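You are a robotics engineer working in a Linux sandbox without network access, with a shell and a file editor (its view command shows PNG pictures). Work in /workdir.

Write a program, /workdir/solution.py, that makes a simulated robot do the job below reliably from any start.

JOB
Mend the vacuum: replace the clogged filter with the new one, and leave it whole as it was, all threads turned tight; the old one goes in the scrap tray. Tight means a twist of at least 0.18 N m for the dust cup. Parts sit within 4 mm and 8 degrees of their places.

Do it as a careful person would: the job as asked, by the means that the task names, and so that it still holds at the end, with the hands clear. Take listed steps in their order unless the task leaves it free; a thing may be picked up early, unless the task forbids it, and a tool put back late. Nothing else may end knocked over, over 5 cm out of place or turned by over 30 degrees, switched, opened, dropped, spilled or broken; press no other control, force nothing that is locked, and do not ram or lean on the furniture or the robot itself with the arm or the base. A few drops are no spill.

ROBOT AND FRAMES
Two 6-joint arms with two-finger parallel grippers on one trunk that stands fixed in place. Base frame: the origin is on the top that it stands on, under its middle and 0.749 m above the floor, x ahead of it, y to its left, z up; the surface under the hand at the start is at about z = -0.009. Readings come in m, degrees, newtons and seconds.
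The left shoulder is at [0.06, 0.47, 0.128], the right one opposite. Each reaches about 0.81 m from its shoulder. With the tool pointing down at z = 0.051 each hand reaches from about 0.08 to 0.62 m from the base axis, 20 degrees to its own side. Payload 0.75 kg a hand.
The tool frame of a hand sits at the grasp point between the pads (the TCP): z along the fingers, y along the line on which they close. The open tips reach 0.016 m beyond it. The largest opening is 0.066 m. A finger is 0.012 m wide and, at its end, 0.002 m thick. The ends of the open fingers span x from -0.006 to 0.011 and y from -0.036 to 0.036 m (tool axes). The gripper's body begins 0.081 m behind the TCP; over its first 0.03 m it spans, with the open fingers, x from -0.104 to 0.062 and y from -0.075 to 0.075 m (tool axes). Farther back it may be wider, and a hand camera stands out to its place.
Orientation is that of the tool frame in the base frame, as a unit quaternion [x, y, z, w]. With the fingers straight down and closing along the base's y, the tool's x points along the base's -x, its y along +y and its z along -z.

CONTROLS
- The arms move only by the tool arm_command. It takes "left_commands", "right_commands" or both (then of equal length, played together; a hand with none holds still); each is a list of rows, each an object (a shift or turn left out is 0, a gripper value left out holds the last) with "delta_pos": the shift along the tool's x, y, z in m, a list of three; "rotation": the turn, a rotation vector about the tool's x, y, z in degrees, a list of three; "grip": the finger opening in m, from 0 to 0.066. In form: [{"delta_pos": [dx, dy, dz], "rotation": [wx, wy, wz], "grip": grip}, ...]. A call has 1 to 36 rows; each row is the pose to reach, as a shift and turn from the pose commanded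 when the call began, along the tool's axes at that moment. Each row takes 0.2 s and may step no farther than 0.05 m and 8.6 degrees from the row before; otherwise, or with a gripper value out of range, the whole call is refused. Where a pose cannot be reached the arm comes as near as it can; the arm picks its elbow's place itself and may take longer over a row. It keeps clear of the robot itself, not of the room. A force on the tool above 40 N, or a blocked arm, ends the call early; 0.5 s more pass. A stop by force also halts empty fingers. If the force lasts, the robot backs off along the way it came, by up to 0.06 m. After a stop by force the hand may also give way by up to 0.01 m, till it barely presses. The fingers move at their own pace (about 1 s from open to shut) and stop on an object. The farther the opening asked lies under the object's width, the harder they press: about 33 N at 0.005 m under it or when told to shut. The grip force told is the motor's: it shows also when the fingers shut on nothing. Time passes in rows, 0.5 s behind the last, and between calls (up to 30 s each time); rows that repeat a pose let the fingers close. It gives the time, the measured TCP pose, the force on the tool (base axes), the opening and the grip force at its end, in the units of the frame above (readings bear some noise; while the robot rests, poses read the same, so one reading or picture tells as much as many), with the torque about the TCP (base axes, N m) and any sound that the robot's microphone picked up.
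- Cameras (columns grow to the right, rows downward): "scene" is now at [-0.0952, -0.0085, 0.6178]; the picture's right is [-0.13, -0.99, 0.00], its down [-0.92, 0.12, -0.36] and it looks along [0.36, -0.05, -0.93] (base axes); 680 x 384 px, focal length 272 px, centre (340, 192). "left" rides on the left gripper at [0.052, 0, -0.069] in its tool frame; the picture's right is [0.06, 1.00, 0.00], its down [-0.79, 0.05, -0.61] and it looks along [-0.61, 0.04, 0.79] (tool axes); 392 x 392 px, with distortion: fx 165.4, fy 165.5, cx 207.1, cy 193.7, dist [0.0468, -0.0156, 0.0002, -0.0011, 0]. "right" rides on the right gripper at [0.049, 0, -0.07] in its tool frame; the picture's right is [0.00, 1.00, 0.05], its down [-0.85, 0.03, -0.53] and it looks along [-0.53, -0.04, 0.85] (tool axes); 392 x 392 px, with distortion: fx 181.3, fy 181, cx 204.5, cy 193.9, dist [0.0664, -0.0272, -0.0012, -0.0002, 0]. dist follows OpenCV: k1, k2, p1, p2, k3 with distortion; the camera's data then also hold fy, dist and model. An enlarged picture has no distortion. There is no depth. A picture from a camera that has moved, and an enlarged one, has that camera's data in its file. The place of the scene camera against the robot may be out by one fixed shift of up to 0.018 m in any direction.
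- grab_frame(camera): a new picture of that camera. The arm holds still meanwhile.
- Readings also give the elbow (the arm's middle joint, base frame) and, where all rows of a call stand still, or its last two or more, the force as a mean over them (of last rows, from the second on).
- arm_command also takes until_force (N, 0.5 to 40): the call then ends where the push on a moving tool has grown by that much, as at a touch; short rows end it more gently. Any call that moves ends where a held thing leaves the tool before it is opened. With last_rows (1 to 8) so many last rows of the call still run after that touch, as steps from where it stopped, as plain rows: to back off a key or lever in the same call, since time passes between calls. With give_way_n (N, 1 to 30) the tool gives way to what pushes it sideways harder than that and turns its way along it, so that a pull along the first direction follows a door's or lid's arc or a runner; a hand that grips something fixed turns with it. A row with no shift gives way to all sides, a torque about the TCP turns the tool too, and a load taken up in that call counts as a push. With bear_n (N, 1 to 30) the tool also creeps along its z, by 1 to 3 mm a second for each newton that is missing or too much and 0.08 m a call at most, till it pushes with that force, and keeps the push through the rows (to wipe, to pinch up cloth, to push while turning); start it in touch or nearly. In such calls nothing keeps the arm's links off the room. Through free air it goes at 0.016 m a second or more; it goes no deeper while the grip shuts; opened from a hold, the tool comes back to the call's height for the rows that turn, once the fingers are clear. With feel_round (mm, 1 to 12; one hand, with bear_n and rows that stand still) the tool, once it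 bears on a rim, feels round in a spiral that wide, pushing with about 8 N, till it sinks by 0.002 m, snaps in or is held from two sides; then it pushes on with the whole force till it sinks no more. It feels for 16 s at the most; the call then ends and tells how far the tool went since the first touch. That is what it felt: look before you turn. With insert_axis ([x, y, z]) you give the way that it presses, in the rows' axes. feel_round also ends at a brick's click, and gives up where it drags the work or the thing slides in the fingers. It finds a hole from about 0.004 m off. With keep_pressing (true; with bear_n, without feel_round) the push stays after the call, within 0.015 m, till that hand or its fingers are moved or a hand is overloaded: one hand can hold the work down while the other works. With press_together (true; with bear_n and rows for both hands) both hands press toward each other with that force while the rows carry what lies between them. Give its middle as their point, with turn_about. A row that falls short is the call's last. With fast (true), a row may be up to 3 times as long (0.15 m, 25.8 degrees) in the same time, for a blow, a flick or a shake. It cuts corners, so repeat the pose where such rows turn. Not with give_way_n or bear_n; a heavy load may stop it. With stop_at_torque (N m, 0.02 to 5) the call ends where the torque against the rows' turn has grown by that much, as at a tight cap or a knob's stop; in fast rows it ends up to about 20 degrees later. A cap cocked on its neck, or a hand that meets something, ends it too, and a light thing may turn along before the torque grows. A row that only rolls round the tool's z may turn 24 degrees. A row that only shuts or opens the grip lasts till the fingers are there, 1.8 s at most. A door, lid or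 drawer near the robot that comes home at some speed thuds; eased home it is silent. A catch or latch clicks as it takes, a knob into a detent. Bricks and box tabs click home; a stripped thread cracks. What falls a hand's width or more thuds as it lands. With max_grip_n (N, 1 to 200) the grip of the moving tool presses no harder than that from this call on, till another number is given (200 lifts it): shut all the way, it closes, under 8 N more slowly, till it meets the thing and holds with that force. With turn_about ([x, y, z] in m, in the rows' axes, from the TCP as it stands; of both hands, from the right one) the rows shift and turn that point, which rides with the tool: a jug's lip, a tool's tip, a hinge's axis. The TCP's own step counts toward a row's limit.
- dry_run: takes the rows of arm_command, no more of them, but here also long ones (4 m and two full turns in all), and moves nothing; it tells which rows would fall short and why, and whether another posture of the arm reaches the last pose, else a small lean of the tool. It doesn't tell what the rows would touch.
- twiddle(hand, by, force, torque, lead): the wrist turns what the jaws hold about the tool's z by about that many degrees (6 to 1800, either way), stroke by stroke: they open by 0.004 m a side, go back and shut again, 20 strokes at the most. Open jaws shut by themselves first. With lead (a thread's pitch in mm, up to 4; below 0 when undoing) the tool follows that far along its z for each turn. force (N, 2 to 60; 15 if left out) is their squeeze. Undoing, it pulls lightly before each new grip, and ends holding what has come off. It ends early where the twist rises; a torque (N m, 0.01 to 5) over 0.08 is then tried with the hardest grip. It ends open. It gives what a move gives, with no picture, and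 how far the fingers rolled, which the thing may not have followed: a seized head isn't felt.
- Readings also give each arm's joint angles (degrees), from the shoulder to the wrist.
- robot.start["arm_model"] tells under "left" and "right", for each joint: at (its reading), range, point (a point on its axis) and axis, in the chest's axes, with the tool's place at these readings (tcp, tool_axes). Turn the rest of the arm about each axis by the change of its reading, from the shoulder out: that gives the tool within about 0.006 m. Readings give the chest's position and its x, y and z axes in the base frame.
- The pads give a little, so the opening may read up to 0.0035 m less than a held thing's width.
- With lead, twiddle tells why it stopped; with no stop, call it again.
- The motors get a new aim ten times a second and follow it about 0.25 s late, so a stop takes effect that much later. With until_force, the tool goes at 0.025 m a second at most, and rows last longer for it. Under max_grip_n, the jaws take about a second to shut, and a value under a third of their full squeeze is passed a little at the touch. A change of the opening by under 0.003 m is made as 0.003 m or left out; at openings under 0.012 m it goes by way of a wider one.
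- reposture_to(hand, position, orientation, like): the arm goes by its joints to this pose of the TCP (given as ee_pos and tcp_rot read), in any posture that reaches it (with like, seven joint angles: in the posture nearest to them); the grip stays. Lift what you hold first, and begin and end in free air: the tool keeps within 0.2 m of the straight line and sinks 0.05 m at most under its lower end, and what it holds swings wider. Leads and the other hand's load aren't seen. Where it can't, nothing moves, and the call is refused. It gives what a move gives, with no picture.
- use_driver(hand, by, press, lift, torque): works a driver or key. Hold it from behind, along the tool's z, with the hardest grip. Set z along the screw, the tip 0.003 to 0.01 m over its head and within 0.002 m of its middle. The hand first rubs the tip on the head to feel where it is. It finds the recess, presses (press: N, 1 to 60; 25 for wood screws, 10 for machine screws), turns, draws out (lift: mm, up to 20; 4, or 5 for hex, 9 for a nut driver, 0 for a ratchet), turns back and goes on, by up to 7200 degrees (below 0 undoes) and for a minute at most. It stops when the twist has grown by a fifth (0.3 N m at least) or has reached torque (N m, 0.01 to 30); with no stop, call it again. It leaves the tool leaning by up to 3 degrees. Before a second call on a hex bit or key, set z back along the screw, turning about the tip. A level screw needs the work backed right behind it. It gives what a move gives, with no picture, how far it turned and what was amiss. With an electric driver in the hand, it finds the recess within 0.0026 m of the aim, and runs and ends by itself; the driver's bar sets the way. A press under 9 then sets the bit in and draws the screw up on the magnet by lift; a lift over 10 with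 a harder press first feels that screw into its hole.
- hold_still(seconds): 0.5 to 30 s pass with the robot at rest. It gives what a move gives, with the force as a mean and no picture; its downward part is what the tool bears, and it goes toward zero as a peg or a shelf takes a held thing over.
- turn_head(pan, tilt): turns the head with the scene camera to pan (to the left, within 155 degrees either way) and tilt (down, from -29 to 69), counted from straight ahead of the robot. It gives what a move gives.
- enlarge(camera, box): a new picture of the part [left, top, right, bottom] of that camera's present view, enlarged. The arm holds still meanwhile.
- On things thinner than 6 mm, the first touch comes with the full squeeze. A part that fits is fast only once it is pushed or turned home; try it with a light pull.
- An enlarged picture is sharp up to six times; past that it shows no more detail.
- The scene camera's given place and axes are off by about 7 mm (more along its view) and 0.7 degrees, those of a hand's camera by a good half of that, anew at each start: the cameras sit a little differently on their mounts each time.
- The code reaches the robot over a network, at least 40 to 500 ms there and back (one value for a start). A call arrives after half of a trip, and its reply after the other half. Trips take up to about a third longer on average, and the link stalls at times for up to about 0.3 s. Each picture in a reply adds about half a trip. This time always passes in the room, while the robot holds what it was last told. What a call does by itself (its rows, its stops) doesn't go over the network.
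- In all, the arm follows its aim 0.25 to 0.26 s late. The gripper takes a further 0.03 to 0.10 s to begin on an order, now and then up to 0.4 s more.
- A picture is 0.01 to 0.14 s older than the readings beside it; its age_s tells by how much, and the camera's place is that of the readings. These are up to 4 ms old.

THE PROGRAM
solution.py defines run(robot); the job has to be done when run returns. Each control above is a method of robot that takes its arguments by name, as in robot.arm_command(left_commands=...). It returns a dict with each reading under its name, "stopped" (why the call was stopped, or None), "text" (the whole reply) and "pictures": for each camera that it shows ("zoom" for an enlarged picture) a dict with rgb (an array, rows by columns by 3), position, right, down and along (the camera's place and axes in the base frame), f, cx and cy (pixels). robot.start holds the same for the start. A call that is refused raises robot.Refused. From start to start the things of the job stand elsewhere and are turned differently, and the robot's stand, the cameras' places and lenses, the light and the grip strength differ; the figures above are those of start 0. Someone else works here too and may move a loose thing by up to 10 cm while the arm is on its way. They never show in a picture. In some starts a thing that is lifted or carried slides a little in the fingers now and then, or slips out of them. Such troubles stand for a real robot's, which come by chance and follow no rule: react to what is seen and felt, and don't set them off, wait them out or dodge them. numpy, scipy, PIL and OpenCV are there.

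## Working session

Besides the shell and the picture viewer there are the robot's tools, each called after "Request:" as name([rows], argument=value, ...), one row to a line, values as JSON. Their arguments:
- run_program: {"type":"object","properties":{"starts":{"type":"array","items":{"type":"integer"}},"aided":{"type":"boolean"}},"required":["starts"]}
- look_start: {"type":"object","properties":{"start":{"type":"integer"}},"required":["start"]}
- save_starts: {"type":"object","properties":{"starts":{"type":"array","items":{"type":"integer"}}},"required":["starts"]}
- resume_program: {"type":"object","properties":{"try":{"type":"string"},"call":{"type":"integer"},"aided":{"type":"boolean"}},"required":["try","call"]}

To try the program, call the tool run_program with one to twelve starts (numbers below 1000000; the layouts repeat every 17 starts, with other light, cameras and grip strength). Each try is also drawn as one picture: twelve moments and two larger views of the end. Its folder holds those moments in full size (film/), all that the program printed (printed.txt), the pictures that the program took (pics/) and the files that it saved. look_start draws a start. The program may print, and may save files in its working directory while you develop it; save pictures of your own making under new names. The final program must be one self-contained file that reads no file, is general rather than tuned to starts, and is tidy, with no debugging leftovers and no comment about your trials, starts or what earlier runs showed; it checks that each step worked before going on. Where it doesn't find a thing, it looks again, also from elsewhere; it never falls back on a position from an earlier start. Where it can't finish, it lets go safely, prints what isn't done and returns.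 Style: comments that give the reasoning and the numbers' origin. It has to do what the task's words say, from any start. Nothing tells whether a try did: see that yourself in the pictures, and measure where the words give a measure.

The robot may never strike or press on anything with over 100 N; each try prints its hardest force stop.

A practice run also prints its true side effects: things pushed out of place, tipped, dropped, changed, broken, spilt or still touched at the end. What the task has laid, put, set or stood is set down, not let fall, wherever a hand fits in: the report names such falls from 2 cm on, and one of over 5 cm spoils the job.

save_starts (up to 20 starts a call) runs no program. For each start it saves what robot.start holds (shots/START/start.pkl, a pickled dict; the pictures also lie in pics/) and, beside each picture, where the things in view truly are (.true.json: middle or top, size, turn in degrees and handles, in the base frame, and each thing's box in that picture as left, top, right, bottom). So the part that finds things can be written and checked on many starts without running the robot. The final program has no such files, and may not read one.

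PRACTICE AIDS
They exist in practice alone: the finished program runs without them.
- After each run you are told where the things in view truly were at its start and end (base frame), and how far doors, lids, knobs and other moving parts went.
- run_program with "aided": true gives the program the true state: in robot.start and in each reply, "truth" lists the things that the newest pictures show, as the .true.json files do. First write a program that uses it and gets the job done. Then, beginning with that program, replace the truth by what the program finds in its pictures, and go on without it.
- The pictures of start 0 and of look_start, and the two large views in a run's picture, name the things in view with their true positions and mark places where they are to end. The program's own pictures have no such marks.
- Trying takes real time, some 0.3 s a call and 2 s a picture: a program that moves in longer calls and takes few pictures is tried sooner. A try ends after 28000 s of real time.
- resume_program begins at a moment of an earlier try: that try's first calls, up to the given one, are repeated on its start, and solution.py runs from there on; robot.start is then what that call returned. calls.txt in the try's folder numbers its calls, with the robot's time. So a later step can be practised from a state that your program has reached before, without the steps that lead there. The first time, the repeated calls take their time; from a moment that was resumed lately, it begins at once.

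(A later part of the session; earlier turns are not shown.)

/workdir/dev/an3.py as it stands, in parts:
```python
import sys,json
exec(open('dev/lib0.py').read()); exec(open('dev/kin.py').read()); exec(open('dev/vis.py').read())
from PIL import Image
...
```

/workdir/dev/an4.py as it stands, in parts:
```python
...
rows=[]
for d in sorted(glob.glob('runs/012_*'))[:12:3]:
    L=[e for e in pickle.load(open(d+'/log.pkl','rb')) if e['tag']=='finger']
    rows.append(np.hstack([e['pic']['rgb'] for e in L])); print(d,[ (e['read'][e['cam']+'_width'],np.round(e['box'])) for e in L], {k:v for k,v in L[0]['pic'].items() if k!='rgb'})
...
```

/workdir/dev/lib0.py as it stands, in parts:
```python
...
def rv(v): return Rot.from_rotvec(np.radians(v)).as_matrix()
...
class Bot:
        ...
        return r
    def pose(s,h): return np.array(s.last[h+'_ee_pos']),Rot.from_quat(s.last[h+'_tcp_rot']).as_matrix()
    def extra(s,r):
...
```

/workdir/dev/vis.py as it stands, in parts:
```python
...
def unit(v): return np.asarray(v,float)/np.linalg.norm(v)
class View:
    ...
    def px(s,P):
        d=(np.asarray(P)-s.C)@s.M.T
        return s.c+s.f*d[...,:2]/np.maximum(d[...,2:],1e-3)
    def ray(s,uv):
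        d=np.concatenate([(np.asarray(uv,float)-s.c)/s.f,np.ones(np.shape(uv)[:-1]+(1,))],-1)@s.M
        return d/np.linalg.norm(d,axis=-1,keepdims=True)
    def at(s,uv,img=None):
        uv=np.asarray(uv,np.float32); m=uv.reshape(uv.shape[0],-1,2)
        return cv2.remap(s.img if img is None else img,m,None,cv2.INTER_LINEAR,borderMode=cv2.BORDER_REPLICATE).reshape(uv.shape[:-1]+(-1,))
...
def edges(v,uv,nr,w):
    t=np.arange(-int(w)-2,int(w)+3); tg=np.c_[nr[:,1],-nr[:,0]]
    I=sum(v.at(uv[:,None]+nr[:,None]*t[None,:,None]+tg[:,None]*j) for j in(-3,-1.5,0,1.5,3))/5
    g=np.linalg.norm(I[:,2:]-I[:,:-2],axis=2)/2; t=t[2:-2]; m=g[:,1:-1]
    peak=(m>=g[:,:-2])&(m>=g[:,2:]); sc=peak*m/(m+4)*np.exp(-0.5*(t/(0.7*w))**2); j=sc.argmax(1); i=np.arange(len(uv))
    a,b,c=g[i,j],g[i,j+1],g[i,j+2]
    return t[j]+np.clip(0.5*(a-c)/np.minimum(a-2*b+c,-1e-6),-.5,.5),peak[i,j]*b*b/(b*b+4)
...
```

View /tmp/a.png

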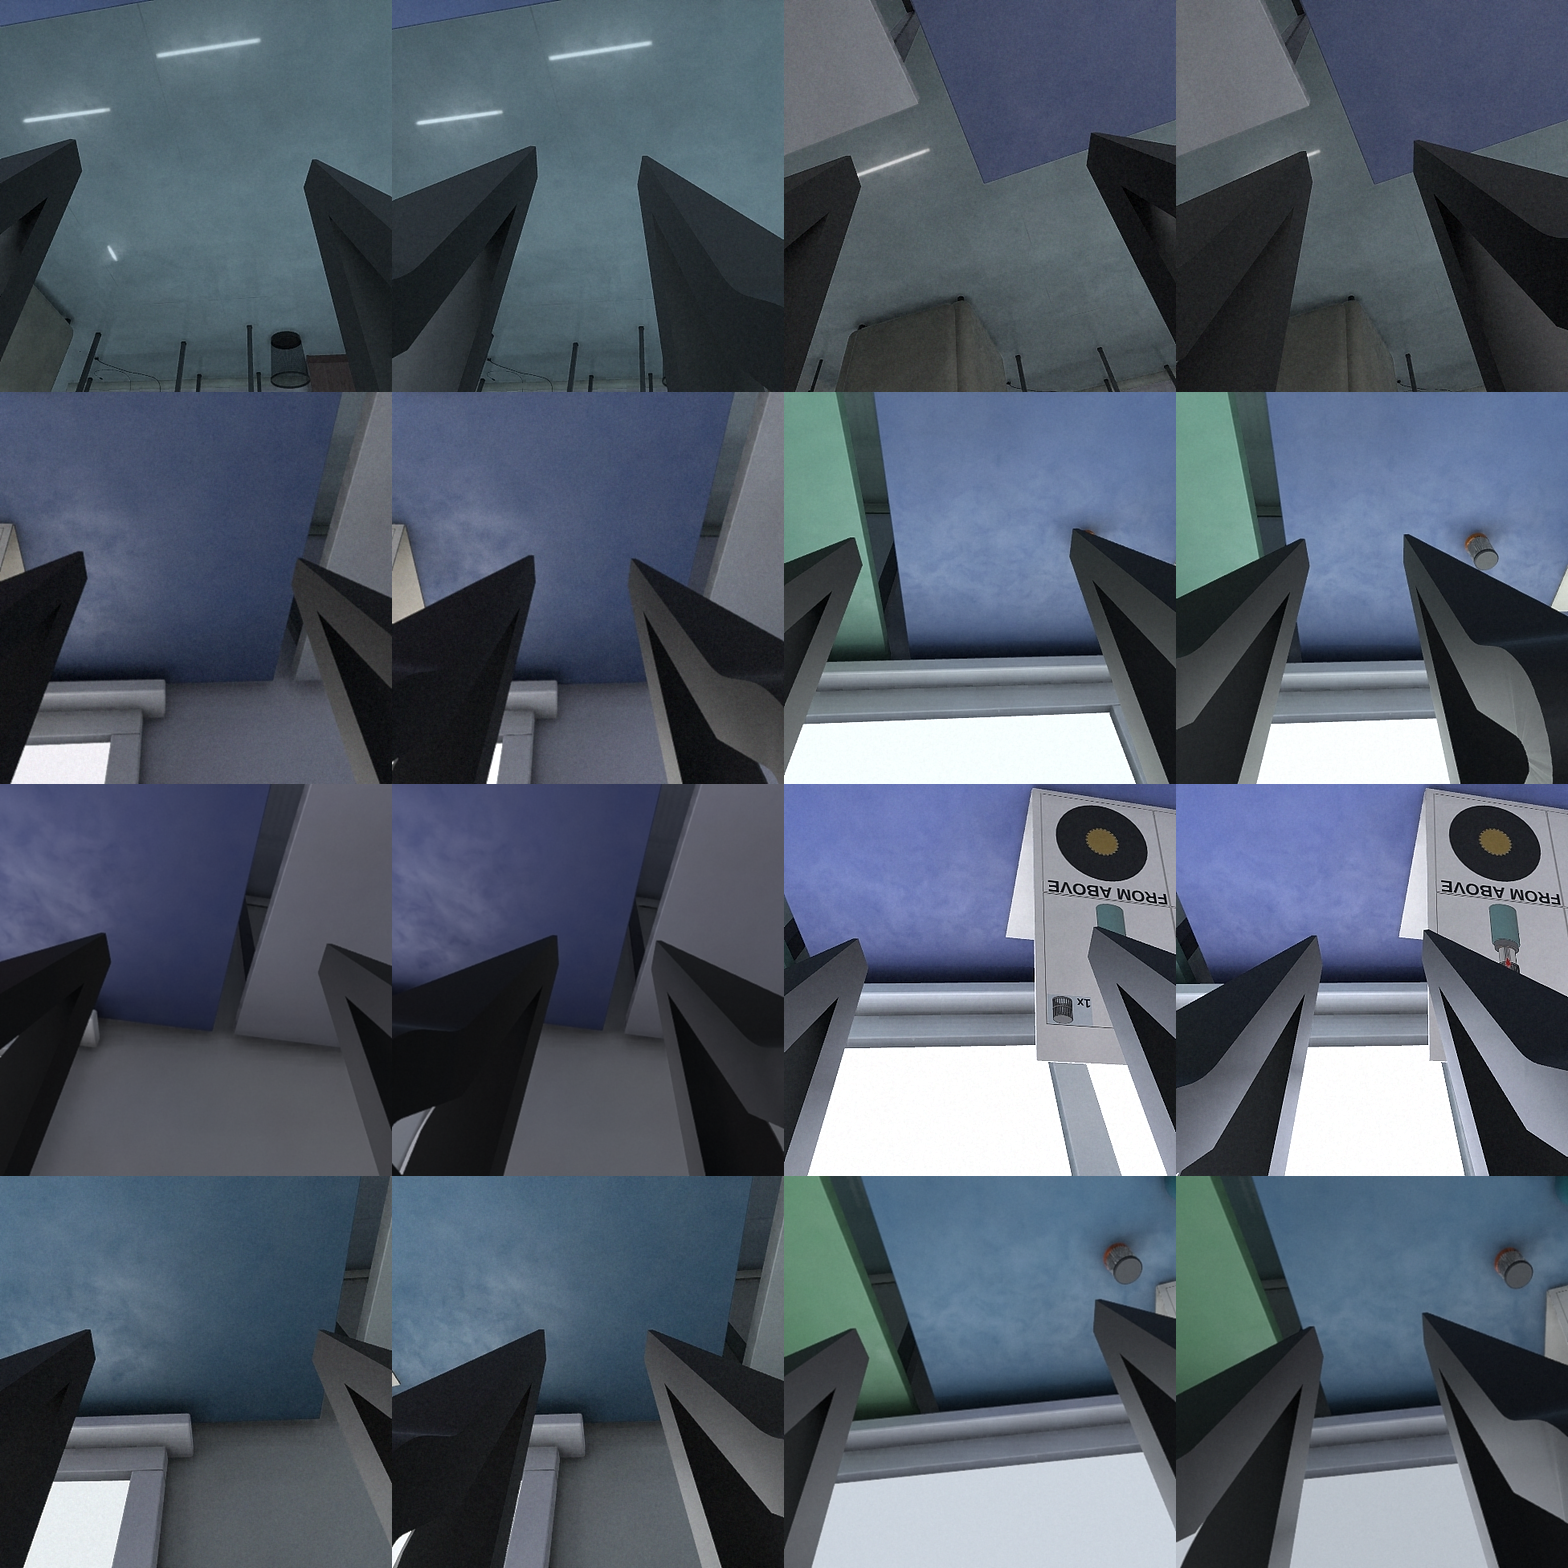

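```bash
cd /workdir && cat > dev/an5.py <<'E'
exec(open('dev/lib0.py').read()+open('dev/vis.py').read())
import glob
from scipy.optimize import least_squares
cams=[]
for d in sorted(glob.glob('runs/012_*')):
    L=[e for e in pickle.load(open(d+'/log.pkl','rb'))]
    for h in ('left','right'):
        E=[e for e in L if e['tag']=='finger' and e['cam']==h]; rd=L[-1]['read']
        p=np.array(rd[h+'_ee_pos']); R=Rot.from_quat(rd[h+'_tcp_rot']).as_matrix()
        v1=View(E[1]['pic']); C=R.T@(v1.C-p); M=v1.M@R; vs=[]
        for e in E:
            v=View(e['pic']); v.C=C; v.M=M; v.w=e['read'][h+'_width']; vs.append(v)
        cams.append((d[-2:]+h[0],vs))
v=dict(cams)['24r'][1]
pts=[]
for l,r in (((140,153),(249,147)),((145,186),(247,180)),((73,391),(332,385))):
    a,b=v.ray(l),v.ray(r); a=a/np.hypot(a[0],a[2]); b=b/np.hypot(b[0],b[2]); t=.03/(b[1]-a[1]); pts.append((v.C+t*(a+b)/2)*1000)
print(np.round(pts,1))
def segs(m,w):
    xa,xb,zt,d0,xc,dc,do,xd,dd=m; out=[]
    for s in(-1,1):
        f=lambda x,d,z:np.array([x,s*(w*500+d),z])*1e-3
        for a,b,n in((f(xa,d0,zt),f(xb,d0,zt),6),(f(xb,d0,zt),f(xc,dc,-20),20),(f(xa,do,zt),f(xd,dd,-3),16)):
            t=np.linspace(.15 if n==6 else .06,.85 if n==6 else 1,n)[:,None]; out.append(np.c_[a+t*(b-a),np.tile(unit(b-a),(n,1))])
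    return np.vstack(out)
def proj(v,m,dl):
    S=segs(m,v.w); uv=v.px(S[:,:3]-dl); d=v.px(S[:,:3]-dl+1e-4*S[:,3:])-uv; d/=np.linalg.norm(d,axis=1,keepdims=True); return uv,np.c_[-d[:,1],d[:,0]]
a=v.ray((0,227)); sl=(pts[1][0]-pts[2][0])/(pts[1][2]-pts[2][2])
m=np.array([pts[0][0],pts[1][0],pts[0][2],0,pts[1][0]-sl*(pts[1][2]+20),0,1.5,pts[0][0]+3,16.])
dl0=np.array([0,-pts[0][1]*1e-3,0])
def res(x):
    m[8]=x[0]; uv,n=proj(v,m,dl0); return [(np.array([0,227])-uv[30])@n[30]]
least_squares(res,[16]); print(m)
def coarse(vs,m):
    best=(0,None)
    G=[(cv2.Sobel(cv2.GaussianBlur(v.img,(0,0),2),-1,1,0)/8,cv2.Sobel(cv2.GaussianBlur(v.img,(0,0),2),-1,0,1)/8) for v in vs]
    for a in np.arange(-12,13,1.):
        for b in np.arange(-12,13,1.):
            for c in (-6,0,6):
                dl=np.array([a,b,c])@vs[0].M*1e-3; sc=0
                for v,g in list(zip(vs,G))[1:]:
                    uv,n=proj(v,m,dl); e=np.linalg.norm(v.at(uv,g[0])*n[:,:1]+v.at(uv,g[1])*n[:,1:],axis=1); sc+=np.mean(e/(e+3))
                if sc>best[0]: best=(sc,dl)
    return best[1]
D=np.array([coarse(vs,m) for n,vs in cams])
for w in (14,10,7,5,4,3,3):
    obs=[]
    for (n,vs),dl in zip(cams,D):
        o=[]
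        for v in vs:
            uv,nr=proj(v,m,dl); d,wt=edges(v,uv,nr,w); wt=wt*((uv>4)&(uv<387)).all(1); o.append((uv+nr*d[:,None],wt))
        obs.append(o)
    def rs(x,split=False):
        out=[]
        for (n,vs),dl,o in zip(cams,x[9:].reshape(-1,3)*1e-3,obs):
            for v,(q,wt) in zip(vs,o):
                uv,nr=proj(v,x[:9],dl); out.append(((q-uv)*nr).sum(1)*wt)
        if split: return out
        return np.r_[np.concatenate(out),x[9:]/3,x[9:].reshape(-1,3).mean(0)*10,(x[7]-x[0]-3)/3]
    x=least_squares(rs,np.r_[m,D.ravel()*1000],loss='soft_l1',f_scale=.5,max_nfev=5).x; m=x[:9]; D=x[9:].reshape(-1,3)*1e-3
print(np.round(m,2)); R=rs(x,True)
for i,(n,vs) in enumerate(cams): print(n,np.round(vs[0].C*1000,1),np.round(D[i]*1000,1),np.round((vs[0].C+D[i])*1000,1),[round(np.median(abs(r)),2) for r in R[2*i:2*i+2]],[round(np.mean(abs(r)>1.2),2) for r in R[2*i:2*i+2]])
E
time python3 dev/an5.py
```

```text
[[  9.4  -0.2  11.8]
 [ -1.   -0.4  10.9]
 [ 13.9   0.9 -51.1]]
[ 9.4216 -1.0386 11.8242  0.      6.4099  0.      1.5    12.4216  8.2277]
[ 8.44 -3.92 16.59 -0.08 10.01 -1.    1.5  12.3  10.25]
17l [ 53.8  -0.6 -69.7] [-1.7  0.6  4.9] [ 52.1  -0.  -64.8] [np.float64(0.28), np.float64(0.28)] [np.float64(0.15), np.float64(0.17)]
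17r [ 46.4   0.8 -68.3] [-4.   1.4  5.8] [ 42.4   2.3 -62.5] [np.float64(0.72), np.float64(0.79)] [np.float64(0.37), np.float64(0.18)]
18l [ 51.9   3.8 -69.9] [ 1.8 -2.8 -3. ] [ 53.7   1.  -73. ] [np.float64(0.48), np.float64(0.33)] [np.float64(0.12), np.float64(0.18)]
18r [ 53.9   1.1 -66.4] [-5.4 -0.3  1.9] [ 48.4   0.8 -64.5] [np.float64(0.51), np.float64(0.28)] [np.float64(0.14), np.float64(0.17)]
19l [ 51.9   2.2 -67.9] [-2.2 -4.3  0.6] [ 49.6  -2.1 -67.3] [np.float64(0.25), np.float64(0.21)] [np.float64(0.14), np.float64(0.2)]
19r [ 55.2   1.8 -71.2] [ 0.7  1.1 -1.9] [ 55.9   2.9 -73. ] [np.float64(0.35), np.float64(0.37)] [np.float64(0.25), np.float64(0.32)]
20l [ 53.7  -3.3 -72.4] [ 5.2  2.3 -0.9] [ 59.   -1.  -73.3] [np.float64(0.22), np.float64(0.12)] [np.float64(0.21), np.float64(0.2)]
20r [ 57.7   3.  -70.6] [-2.   4.9 -1.4] [ 55.7   7.9 -72. ] [np.float64(0.33), np.float64(0.18)] [np.float64(0.26), np.float64(0.13)]
22l [ 53.8  -0.7 -69.7] [-2.2 -7.3  4.2] [ 51.6  -8.  -65.5] [np.float64(0.36), np.float64(0.27)] [np.float64(0.1), np.float64(0.08)]
22r [ 53.4   7.9 -69.4] [-1.3  1.8 -4.3] [ 52.1   9.7 -73.7] [np.float64(0.42), np.float64(0.26)] [np.float64(0.26), np.float64(0.14)]
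23l [ 46.    4.5 -67.9] [-3.3 -3.7 -3.4] [ 42.7   0.9 -71.4] [np.float64(0.26), np.float64(0.25)] [np.float64(0.15), np.float64(0.2)]
23r [ 48.5  -0.8 -69.5] [ 0.3  0.8 -2.7] [ 48.8   0.1 -72.2] [np.float64(0.97), np.float64(0.56)] [np.float64(0.26), np.float64(0.27)]
24l [ 45.8   3.  -68.2] [ 3.  -4.5 -0.5] [ 48.8  -1.4 -68.8] [np.float64(0.18), np.float64(0.17)] [np.float64(0.12), np.float64(0.18)]
24r [ 53.7   2.4 -66.3] [-0.7  0.3  3.2] [ 52.9   2.7 -63.1] [np.float64(0.66), np.float64(0.37)] [np.float64(0.14), np.float64(0.17)]
25l [ 50.9  -4.  -70. ] [ 3.  -2.8 -3. ] [ 53.9  -6.8 -73. ] [np.float64(0.33), np.float64(0.21)] [np.float64(0.19), np.float64(0.11)]
25r [ 47.9   3.5 -69.1] [-1.3 -2.1  2.6] [ 46.6   1.4 -66.5] [np.float64(0.43), np.float64(0.35)] [np.float64(0.14), np.float64(0.17)]
26l [ 50.7   1.  -66.8] [ 3.  -1.7  2.8] [ 53.7  -0.7 -64. ] [np.float64(0.57), np.float64(0.34)] [np.float64(0.13), np.float64(0.19)]
26r [ 50.6  -2.4 -67. ] [ 0.3 -2.4 -2.7] [ 50.9  -4.8 -69.7] [np.float64(0.27), np.float64(0.21)] [np.float64(0.18), np.float64(0.24)]
27l [ 50.8  -2.8 -73.1] [ 0.5 -1.3  2.3] [ 51.3  -4.1 -70.8] [np.float64(0.78), np.float64(0.5)] [np.float64(0.24), np.float64(0.19)]
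27r [ 52.8   9.6 -71.2] [-4.2 -1.2  3.7] [ 48.6   8.4 -67.5] [np.float64(0.2), np.float64(0.29)] [np.float64(0.19), np.float64(0.14)]
29l [ 52.    2.7 -69.5] [ 4.5 -1.7 -3.2] [ 56.5   1.  -72.8] [np.float64(0.75), np.float64(0.28)] [np.float64(0.26), np.float64(0.24)]
29r [ 52.1  -1.3 -69.3] [ 4.1 -2.9 -1. ] [ 56.2  -4.2 -70.3] [np.float64(0.24), np.float64(0.25)] [np.float64(0.19), np.float64(0.18)]
32l [ 51.   -1.6 -69.3] [ 3.9 -1.6 -2.1] [ 54.9  -3.2 -71.4] [np.float64(0.26), np.float64(0.18)] [np.float64(0.14), np.float64(0.15)]
32r [ 51.5   6.5 -68. ] [-4.1  0.4 -1.4] [ 47.4   6.9 -69.4] [np.float64(0.43), np.float64(0.33)] [np.float64(0.15), np.float64(0.18)]
real	0m25.342s
user	0m27.715s
sys	0m0.168s
```

```bash
cd /workdir && cat > dev/an4.py <<'E'
import pickle,glob,numpy as np,cv2,sys
ims=[]
for d in ('runs/009_start4','runs/010_start4'):
    for i,e in enumerate(pickle.load(open(d+'/log.pkl','rb'))):
        if e['cam']!='scene':
            im=(255*(e['pic']['rgb']/255.)**.75).astype(np.uint8).copy(); cv2.putText(im,d[5:8]+' %d %s %s'%(i,e['cam'],e['tag']),(3,14),0,.45,(255,255,0)); ims.append(im)
print(len(ims)); ims=ims[:20]; ims+=[ims[0]*0]*(-len(ims)%5)
cv2.imwrite('/tmp/a.png',np.vstack([np.hstack(ims[i:i+5]) for i in range(0,len(ims),5)])[...,::-1])
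E
python3 dev/an4.py
```

```text
18
```

View /tmp/a.png

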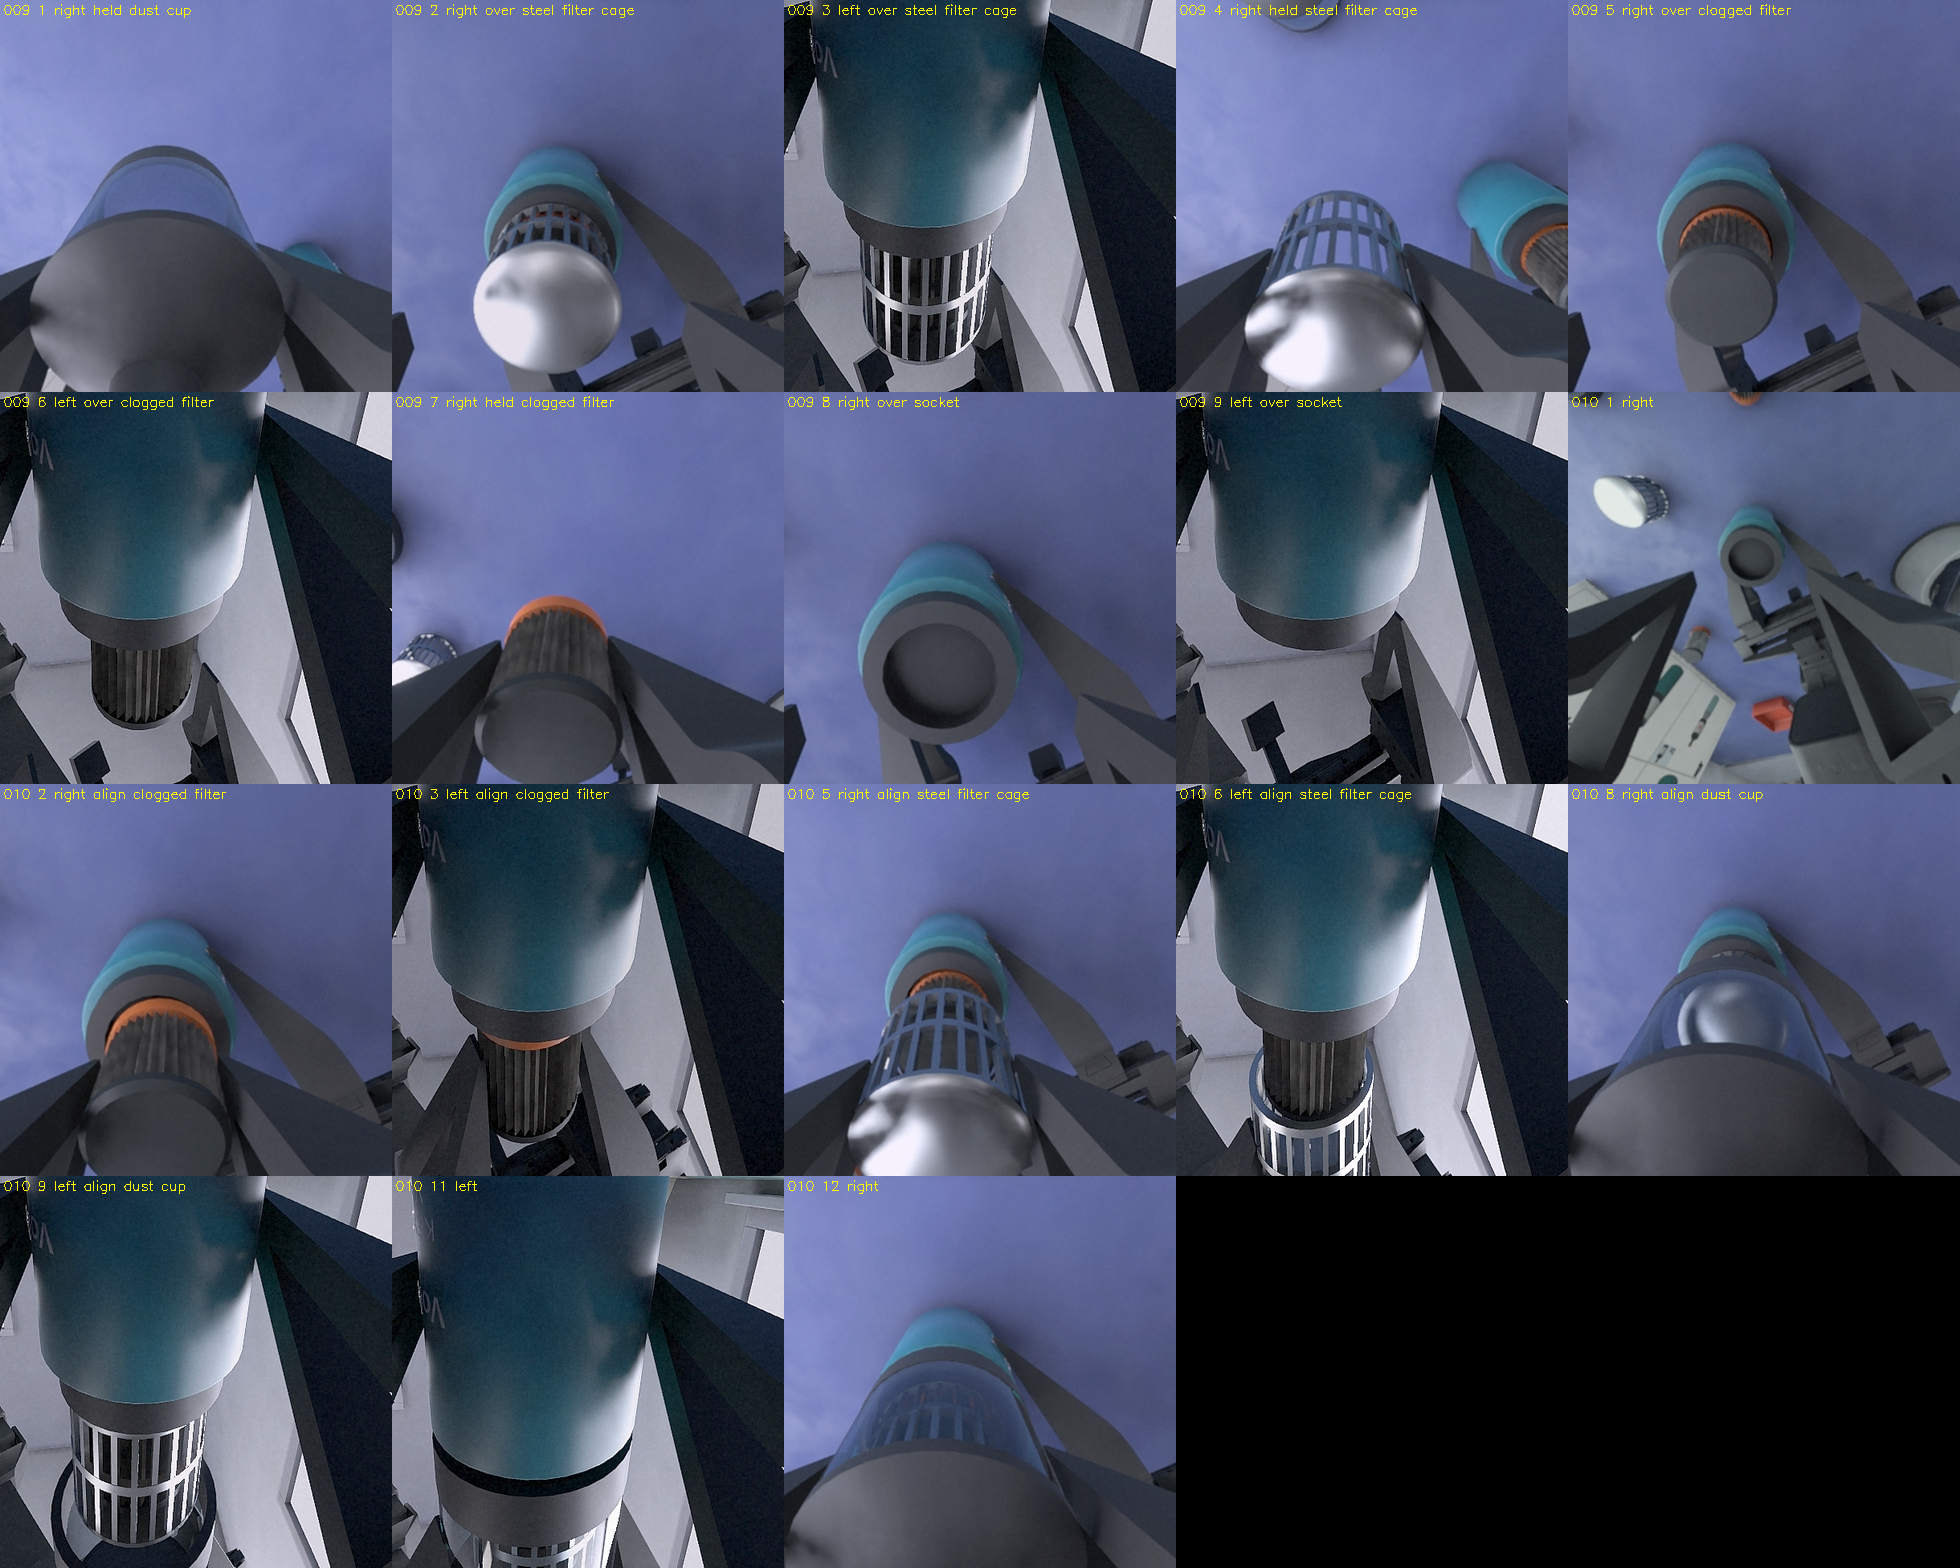

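```bash
cd /workdir && python3 - <<'E'
s=open('dev/an5.py').read()
s=s[:s.index('print(np.round(m,2)); R')]+'''
print(np.round(m,2)); R=np.array(rs(x,True))
for j in (0,1):
    M=np.median(R[j::2],0); print(np.round(M[:42],1)); print(np.round(M[42:],1))
pickle.dump((cams,m,D),open('/tmp/fing.pkl','wb'))
ims=[]
for i in (1,13):
    v=cams[i][1][1]; uv,nr=proj(v,m,D[i]); im=cv2.resize((255*(v.rgb/255.)**.6).astype(np.uint8),None,fx=2.5,fy=2.5,interpolation=cv2.INTER_CUBIC)
    for p in uv: cv2.circle(im,tuple(int(round(c)) for c in (p+.5)*2.5-.5),1,(255,0,0),-1)
    ims.append(im[300:800])
cv2.imwrite('/tmp/a.png',np.vstack(ims)[...,::-1])
'''
exec(s)
E
```

```text
[[  9.4  -0.2  11.8]
 [ -1.   -0.4  10.9]
 [ 13.9   0.9 -51.1]]
[ 9.4216 -1.0386 11.8242  0.      6.4099  0.      1.5    12.4216  8.2277]
[ 8.44 -3.92 16.59 -0.08 10.01 -1.    1.5  12.3  10.25]
[-0.  -0.  -0.  -0.1 -0.1  1.   2.   0.6 -1.  -1.6  0.   0.   0.  -0.  -0.1 -0.  -0.1  0.6  0.2  0.2 -0.2 -0.1  0.   0.1  0.  -0.1 -0.1 -0.  -0.  -0.  -0.1  0.   0.
  0.   0.  -0.  -0.  -0.  -0.1 -0.1 -0.   0. ]
[ 0.2  0.2  0.2  0.3  0.3 -0.8 -1.6 -0.1  1.3  2.2  0.  -0.1 -0.  -0.   0.   0.  -0.3 -0.3  0.3 -0.1 -0.7 -1.  -0.7 -0.1  0.2  0.3 -0.1 -0.1 -0.1 -0.1  0.  -0.1 -0.1
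 -0.1 -0.1  0.   0.1  0.1  0.1 -0.   0.   0. ]
[ 0.1 -0.1 -0.1 -0.  -0.1  0.4  1.2  0.9  0.5 -0.  -0.2 -0.7 -0.9 -0.9 -0.7 -0.1 -0.   0.   0.   0.   0.   0.   0.   0.1  0.   0.  -0.  -0.  -0.  -0.   0.   0.   0.
  0.1  0.1  0.   0.  -0.  -0.1 -0.1 -0.1 -0. ]
[ 0.1  0.2  0.2  0.2  0.1 -0.6 -1.4 -0.9 -0.5 -0.   0.4  0.9  1.3  1.   0.   0.   0.   0.   0.   0.   0.  -0.1 -0.5 -0.2  0.1  0.3  0.1  0.  -0.  -0.  -0.   0.   0.
 -0.  -0.   0.  -0.  -0.  -0.  -0.  -0.1 -0.1]
```

View /tmp/a.png

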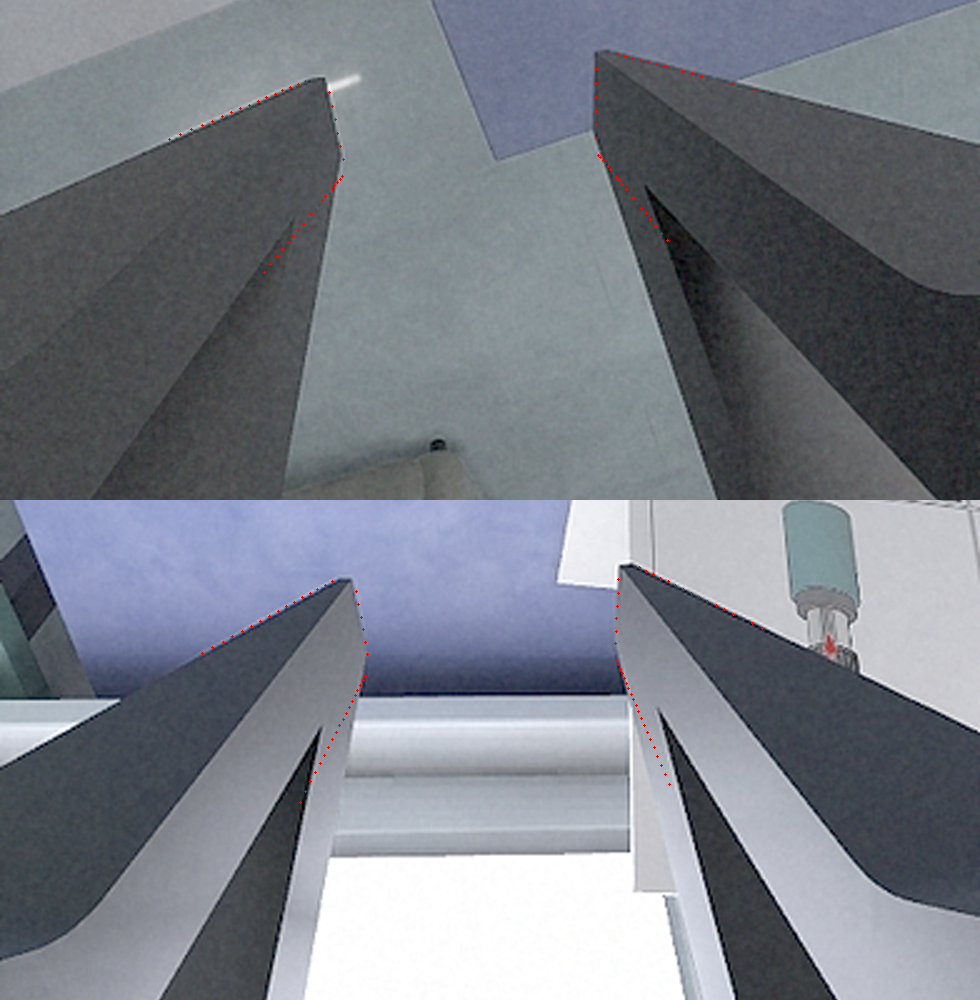

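```bash
cd /workdir && python3 - <<'E'
s=open('dev/an5.py').read()
s=s.replace("least_squares(res,[16]); print(m)","m=np.array([8.4,-3.9,16.5,0,-13,0,1.5,12.3,10.25])")
s=s[:s.index('print(np.round(m,2)); R')]+'''
print(np.round(m,2)); R=np.array(rs(x,True))
for j in (0,1):
    M=np.median(R[j::2],0); print(np.round(M[:42],1))
print(np.round(np.median(abs(R),1),2),np.mean(abs(R)>1.2)); print(np.round(D.T*1000,1))
pickle.dump((m,D),open('/tmp/fing.pkl','wb'))
'''
exec(s)
E
```

```text
[[  9.4  -0.2  11.8]
 [ -1.   -0.4  10.9]
 [ 13.9   0.9 -51.1]]
[  7.28  -2.67  17.    -0.1  -16.12   3.64   1.69  11.2   10.69]
[ 0.1  0.1  0.1  0.   0.1 -0.   0.   0.1  0.   0.   0.  -0.  -0.  -0.  -0.  -0.  -0.  -0.  -0.  -0.1 -0.1 -0.1 -0.1 -0.1 -0.  -0.1  0.   0.   0.   0.   0.1  0.1  0.1
  0.1  0.1  0.1 -0.   0.  -0.1  0.   0.   0. ]
[ 0.2  0.1  0.   0.   0.1  0.   0.1  0.   0.   0.   0.1  0.  -0.   0.  -0.   0.1 -0.  -0.   0.  -0.  -0.1 -0.  -0.  -0.  -0.  -0.  -0.  -0.  -0.   0.  -0.   0.1  0.
 -0.1 -0.1 -0.2 -0.2 -0.1 -0.  -0.1 -0.1 -0.1]
[0.19 0.14 0.73 0.52 0.21 0.21 0.27 0.27 0.1  0.18 0.17 0.35 0.17 0.07 0.31 0.22 0.3  0.16 0.24 0.23 0.19 0.15 0.76 0.37 0.15 0.16 0.3  0.29 0.11 0.14 0.08 0.11 0.29
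 0.18 0.13 0.17 0.45 0.36 0.18 0.25 0.48 0.24 0.11 0.16 0.13 0.11 0.2  0.24] 0.023065476190476192
[[-2.7 -5.1  0.7 -6.5 -3.3 16.   4.2 -2.9 -3.3 -2.2 -4.4 -0.7  1.9 -1.8  1.9 -1.   1.9 -0.8 -0.7 -5.2  3.5  3.   2.8 -5.1]
 [ 0.5  1.4 -2.9 -0.3 -4.4 12.6  2.3  5.  -7.5  2.2 -3.7  0.9 -4.6  0.4 -2.9 -6.  -1.7 -2.4 -1.2 -1.1 -1.8 -2.8 -1.6  0.4]
 [ 5.2  5.7 -2.6  2.2  1.  -7.9 -0.5 -1.5  4.6 -4.4 -3.1 -2.7 -0.2  3.5 -2.6  3.1  3.3 -2.3  2.8  3.9 -2.9 -0.5 -1.6 -1.1]]
```

```bash
cd /workdir
cat dev/e5.py dev/e6.py dev/e8.py | cut -c1-260; cat > dev/an6.py <<'E'
exec(open('dev/lib0.py').read()+open('dev/vis.py').read())
import glob
ims=[]
for d in sorted(glob.glob('runs/012_*')):
    e=[e for e in pickle.load(open(d+'/log.pkl','rb')) if e['tag']=='full'][0]; v=View(e['pic']); T={t['name']:t for t in e['truth']}
    X,Y=np.meshgrid(np.arange(.85,-.35,-.004),np.arange(.8,-.8,-.004),indexing='ij'); uv=v.px(np.dstack([X,Y,X*0-.005]))
    im=cv2.remap(v.rgb,uv.astype(np.float32),None,cv2.INTER_LINEAR); im=(255*(im/255.)**.7).astype(np.uint8)
    g=lambda p:(int(round((.8-p[1])/.004)),int(round((.85-p[0])/.004)))
    for n in('vacuum leaflet','scrap tray'):
        t=T[n]; R=rv([0,0,t['yaw']]); cv2.polylines(im,[np.array([g(t['centre']+R@(np.array(t['size'])*[a,b,0]/2)) for a,b in((1,1),(1,-1),(-1,-1),(-1,1))])],True,(255,255,0))
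    for p in ([0,0],[.06,.47],[.06,-.47],T['vacuum body']['centre']): cv2.circle(im,g(p),2,(255,0,0),-1)
    ims.append(im); print(d[-2:],v.C,T['vacuum leaflet']['size'])
cv2.imwrite('/tmp/a.png',np.vstack([np.hstack(ims[i:i+4]) for i in range(0,12,4)])[...,::-1])
E
python3 dev/an6.py
```

```text
def main(b):
    k=scale(b); W=Arm(b,'right'); H=Arm(b,'left'); W.sync()
    p,R=W.pose(); R0=R@Rz(100); V=np.array([.23,-.11,-.001])
    for s in range(6):
        b.grip('right',.064); W.go(p,R0,astep=8); b.grip('right',0)
        for j in (1,2):
            W.go(p+Z*.002*j,R0@Rz(-50*j),astep=8); L=b.last; print(s,W.pose()[0][2],L['right_torque'],end=''); st(b)
        if b.truth['dust cup']['centre'][2]-b.truth['vacuum body']['centre'][2]>.0853*k+(.003*k*(176+100*(s+1))/360)+.0015: break
    W.go(p+Z*.02,R,step=.005); W.show(); st(b)
    b.pic('left',[100,130,300,330]); b.pic('right',[100,50,300,250])
    W.go(p+Z*.075,R,step=.01); W.show(); st(b); b.pic('left',[80,130,320,370]); b.pic('right',[100,50,300,250]); b.zoom(V+Z*.11,.07)
def main(b):
    k=1.04; W=Arm(b,'right'); H=Arm(b,'left'); W.sync(); b.pic('scene')
    p,R=W.pose(); V=np.array([.229,-.111,-.001]); A=align(unit([-.015,.005,1])); R=A@down(75)
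    def c(n): return np.array(b.truth[n]['centre'])
    def put(n,xy,z=-.001):
        p=W.pose()[0]; W.go([*xy,p[2]],R); b.pic('right',[100,50,300,250],'held '+n)
        h=b.truth[n]['foot_top_z'][0]-z; W.go([*xy,p[2]-h+.012],R); st(b,n); W.show()
        W.go([*xy,p[2]-h-.006],R,step=.004); W.show(); st(b,n); b.grip('right',.066); W.go([*xy,.2],R); st(b,n)
    W.go(p+Z*.02,R); put('dust cup',[.33,-.27])
    for n,z,xy in (('steel filter cage',.12,[.33,-.17]),('clogged filter',.115,[.2,-.23])):
        W.go(V+Z*.2,R); W.go(V+Z*.17,R); b.pic('right',[120,50,280,210],'over '+n); b.pic('left',[100,170,300,370],'over '+n)
        W.go(V+Z*z*k,R,step=.01); b.grip('right',0); W.show(); st(b,n,'vacuum body')
        for d in (.005,.012,.025,.06):
            W.go(V+Z*(z*k+d),R,step=.005); W.show(); st(b,n,'vacuum body')
        put(n,xy)
    W.go(V+Z*.2,R); W.go(V+Z*.14,R); b.pic('right',[120,50,280,210],'over socket'); b.pic('left',[100,170,300,370],'over socket'); b.zoom(V+Z*.1,.05)
def main(b):
    k=1.04; W=Arm(b,'right'); H=Arm(b,'left'); W.sync(); b.pic('left')
    p,R=W.pose(); A=align(unit([-.015,.005,1]))
    def roll(a,n,dz=0,**kw):
        c,Rc=fk('right',W.qc); return W.send([ik('right',c-Z*dz*(i+1)/n,Rc@Rz(a*(i+1)/n)) for i in range(n)],**kw)
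    def sh(t): print(t,'q6 %.1f z %.1f Tz %.2f Fz %.1f HT %.2f'%(W.q()[5],W.pose()[0][2]*1000,b.last['right_torque'][2],b.last['right_wrist_force'][2],b.last['left_torque'][2]),*[l for l in b.extra(b.last) if 'joints allow' not in l],end=''); st(b)
    for s in range(7):
        b.grip('right',.064); W.go(p,A@down(155),astep=8); b.grip('right',0); W.go(p-Z*.001,A@down(155))
        r=roll(100,14,.001,stop_at_torque=.15); sh(s)
        if r['stopped']: print(r['stopped']); break
    b.pic('left',[100,130,300,330])
    for i in range(22):
        roll(3,2); sh(i)Traceback (most recent call last):
  File "/workdir/dev/an6.py", line 10, in <module>
    t=T[n]; R=rv([0,0,t['yaw']]); cv2.polylines(im,[np.array([g(t['centre']+R@(np.array(t['size'])*[a,b,0]/2)) for a,b in((1,1),(1,-1),(-1,-1),(-1,1))])],True,(255,255,0))
      ~^^^
KeyError: 'vacuum leaflet'
```

View /tmp/a.png

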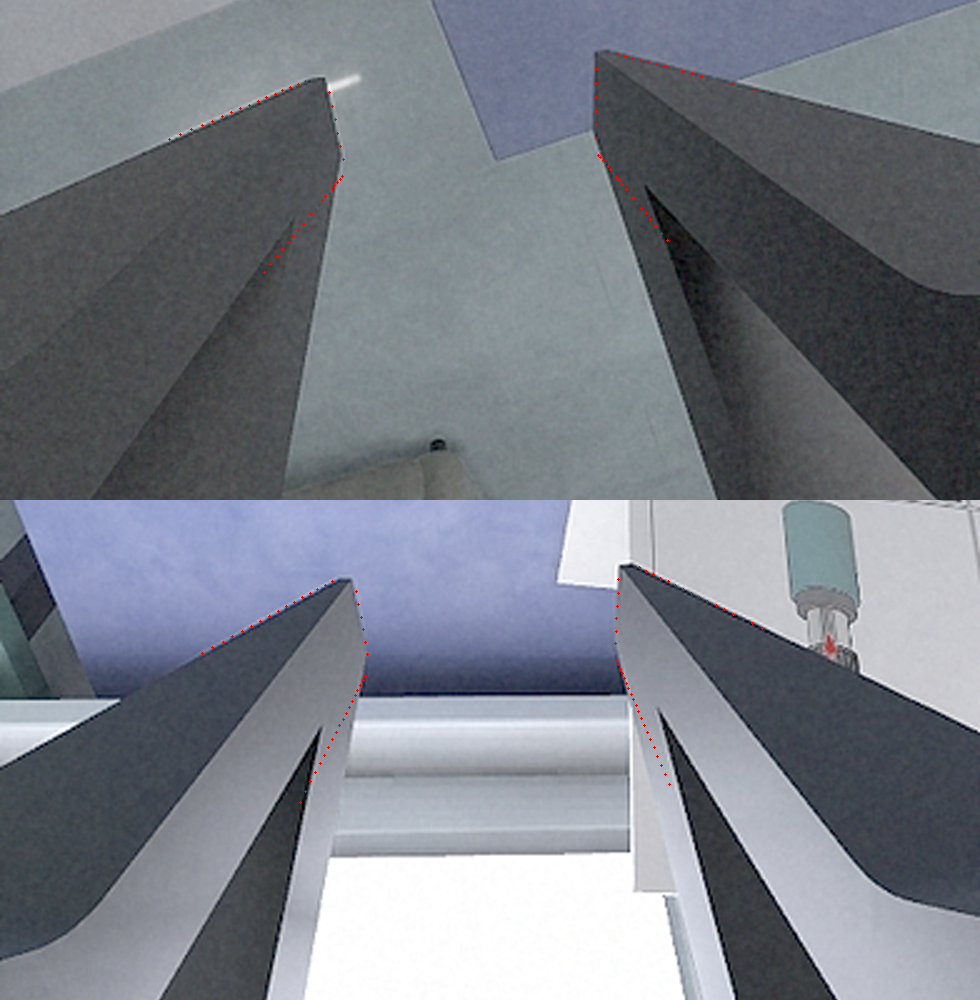

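```bash
cd /workdir && sed -i "s/T={t\['name'\]:t for t in e\['truth'\]}/T={t['name']:t for t in __import__('json').load(open('shots\/%d\/pics\/000_scene.true.json'%(int(d[-2:])%17)))['things']+e['truth']}/; s/for n in('vacuum leaflet','scrap tray'):/for n in set(T)\&{'vacuum leaflet','scrap tray'}:/; s/T\['vacuum leaflet'\]\['size'\]/T.get('vacuum leaflet',{}).get('size')/" dev/an6.py && rm /tmp/a.png && python3 dev/an6.py
```

```text
17 [-0.0946 -0.      0.6178] None
18 [-0.0947  0.      0.6178] [0.411, 0.188, 0.259]
19 [-0.0947  0.      0.6177] [0.406, 0.186, 0.256]
20 [-0.0945  0.      0.6178] [0.418, 0.191, 0.264]
22 [-0.0944  0.0001  0.6178] [0.389, 0.178, 0.245]
23 [-0.0946  0.      0.6177] [0.399, 0.183, 0.252]
24 [-0.0946 -0.0001  0.6178] [0.396, 0.182, 0.25]
25 [-0.0946  0.0001  0.6178] None
26 [-0.0945  0.0001  0.6178] [0.396, 0.182, 0.25]
27 [-0.0947  0.0001  0.6177] None
29 [-0.0945 -0.0001  0.6179] [0.408, 0.187, 0.258]
32 [-0.0946  0.0001  0.6178] [0.392, 0.18, 0.248]
```

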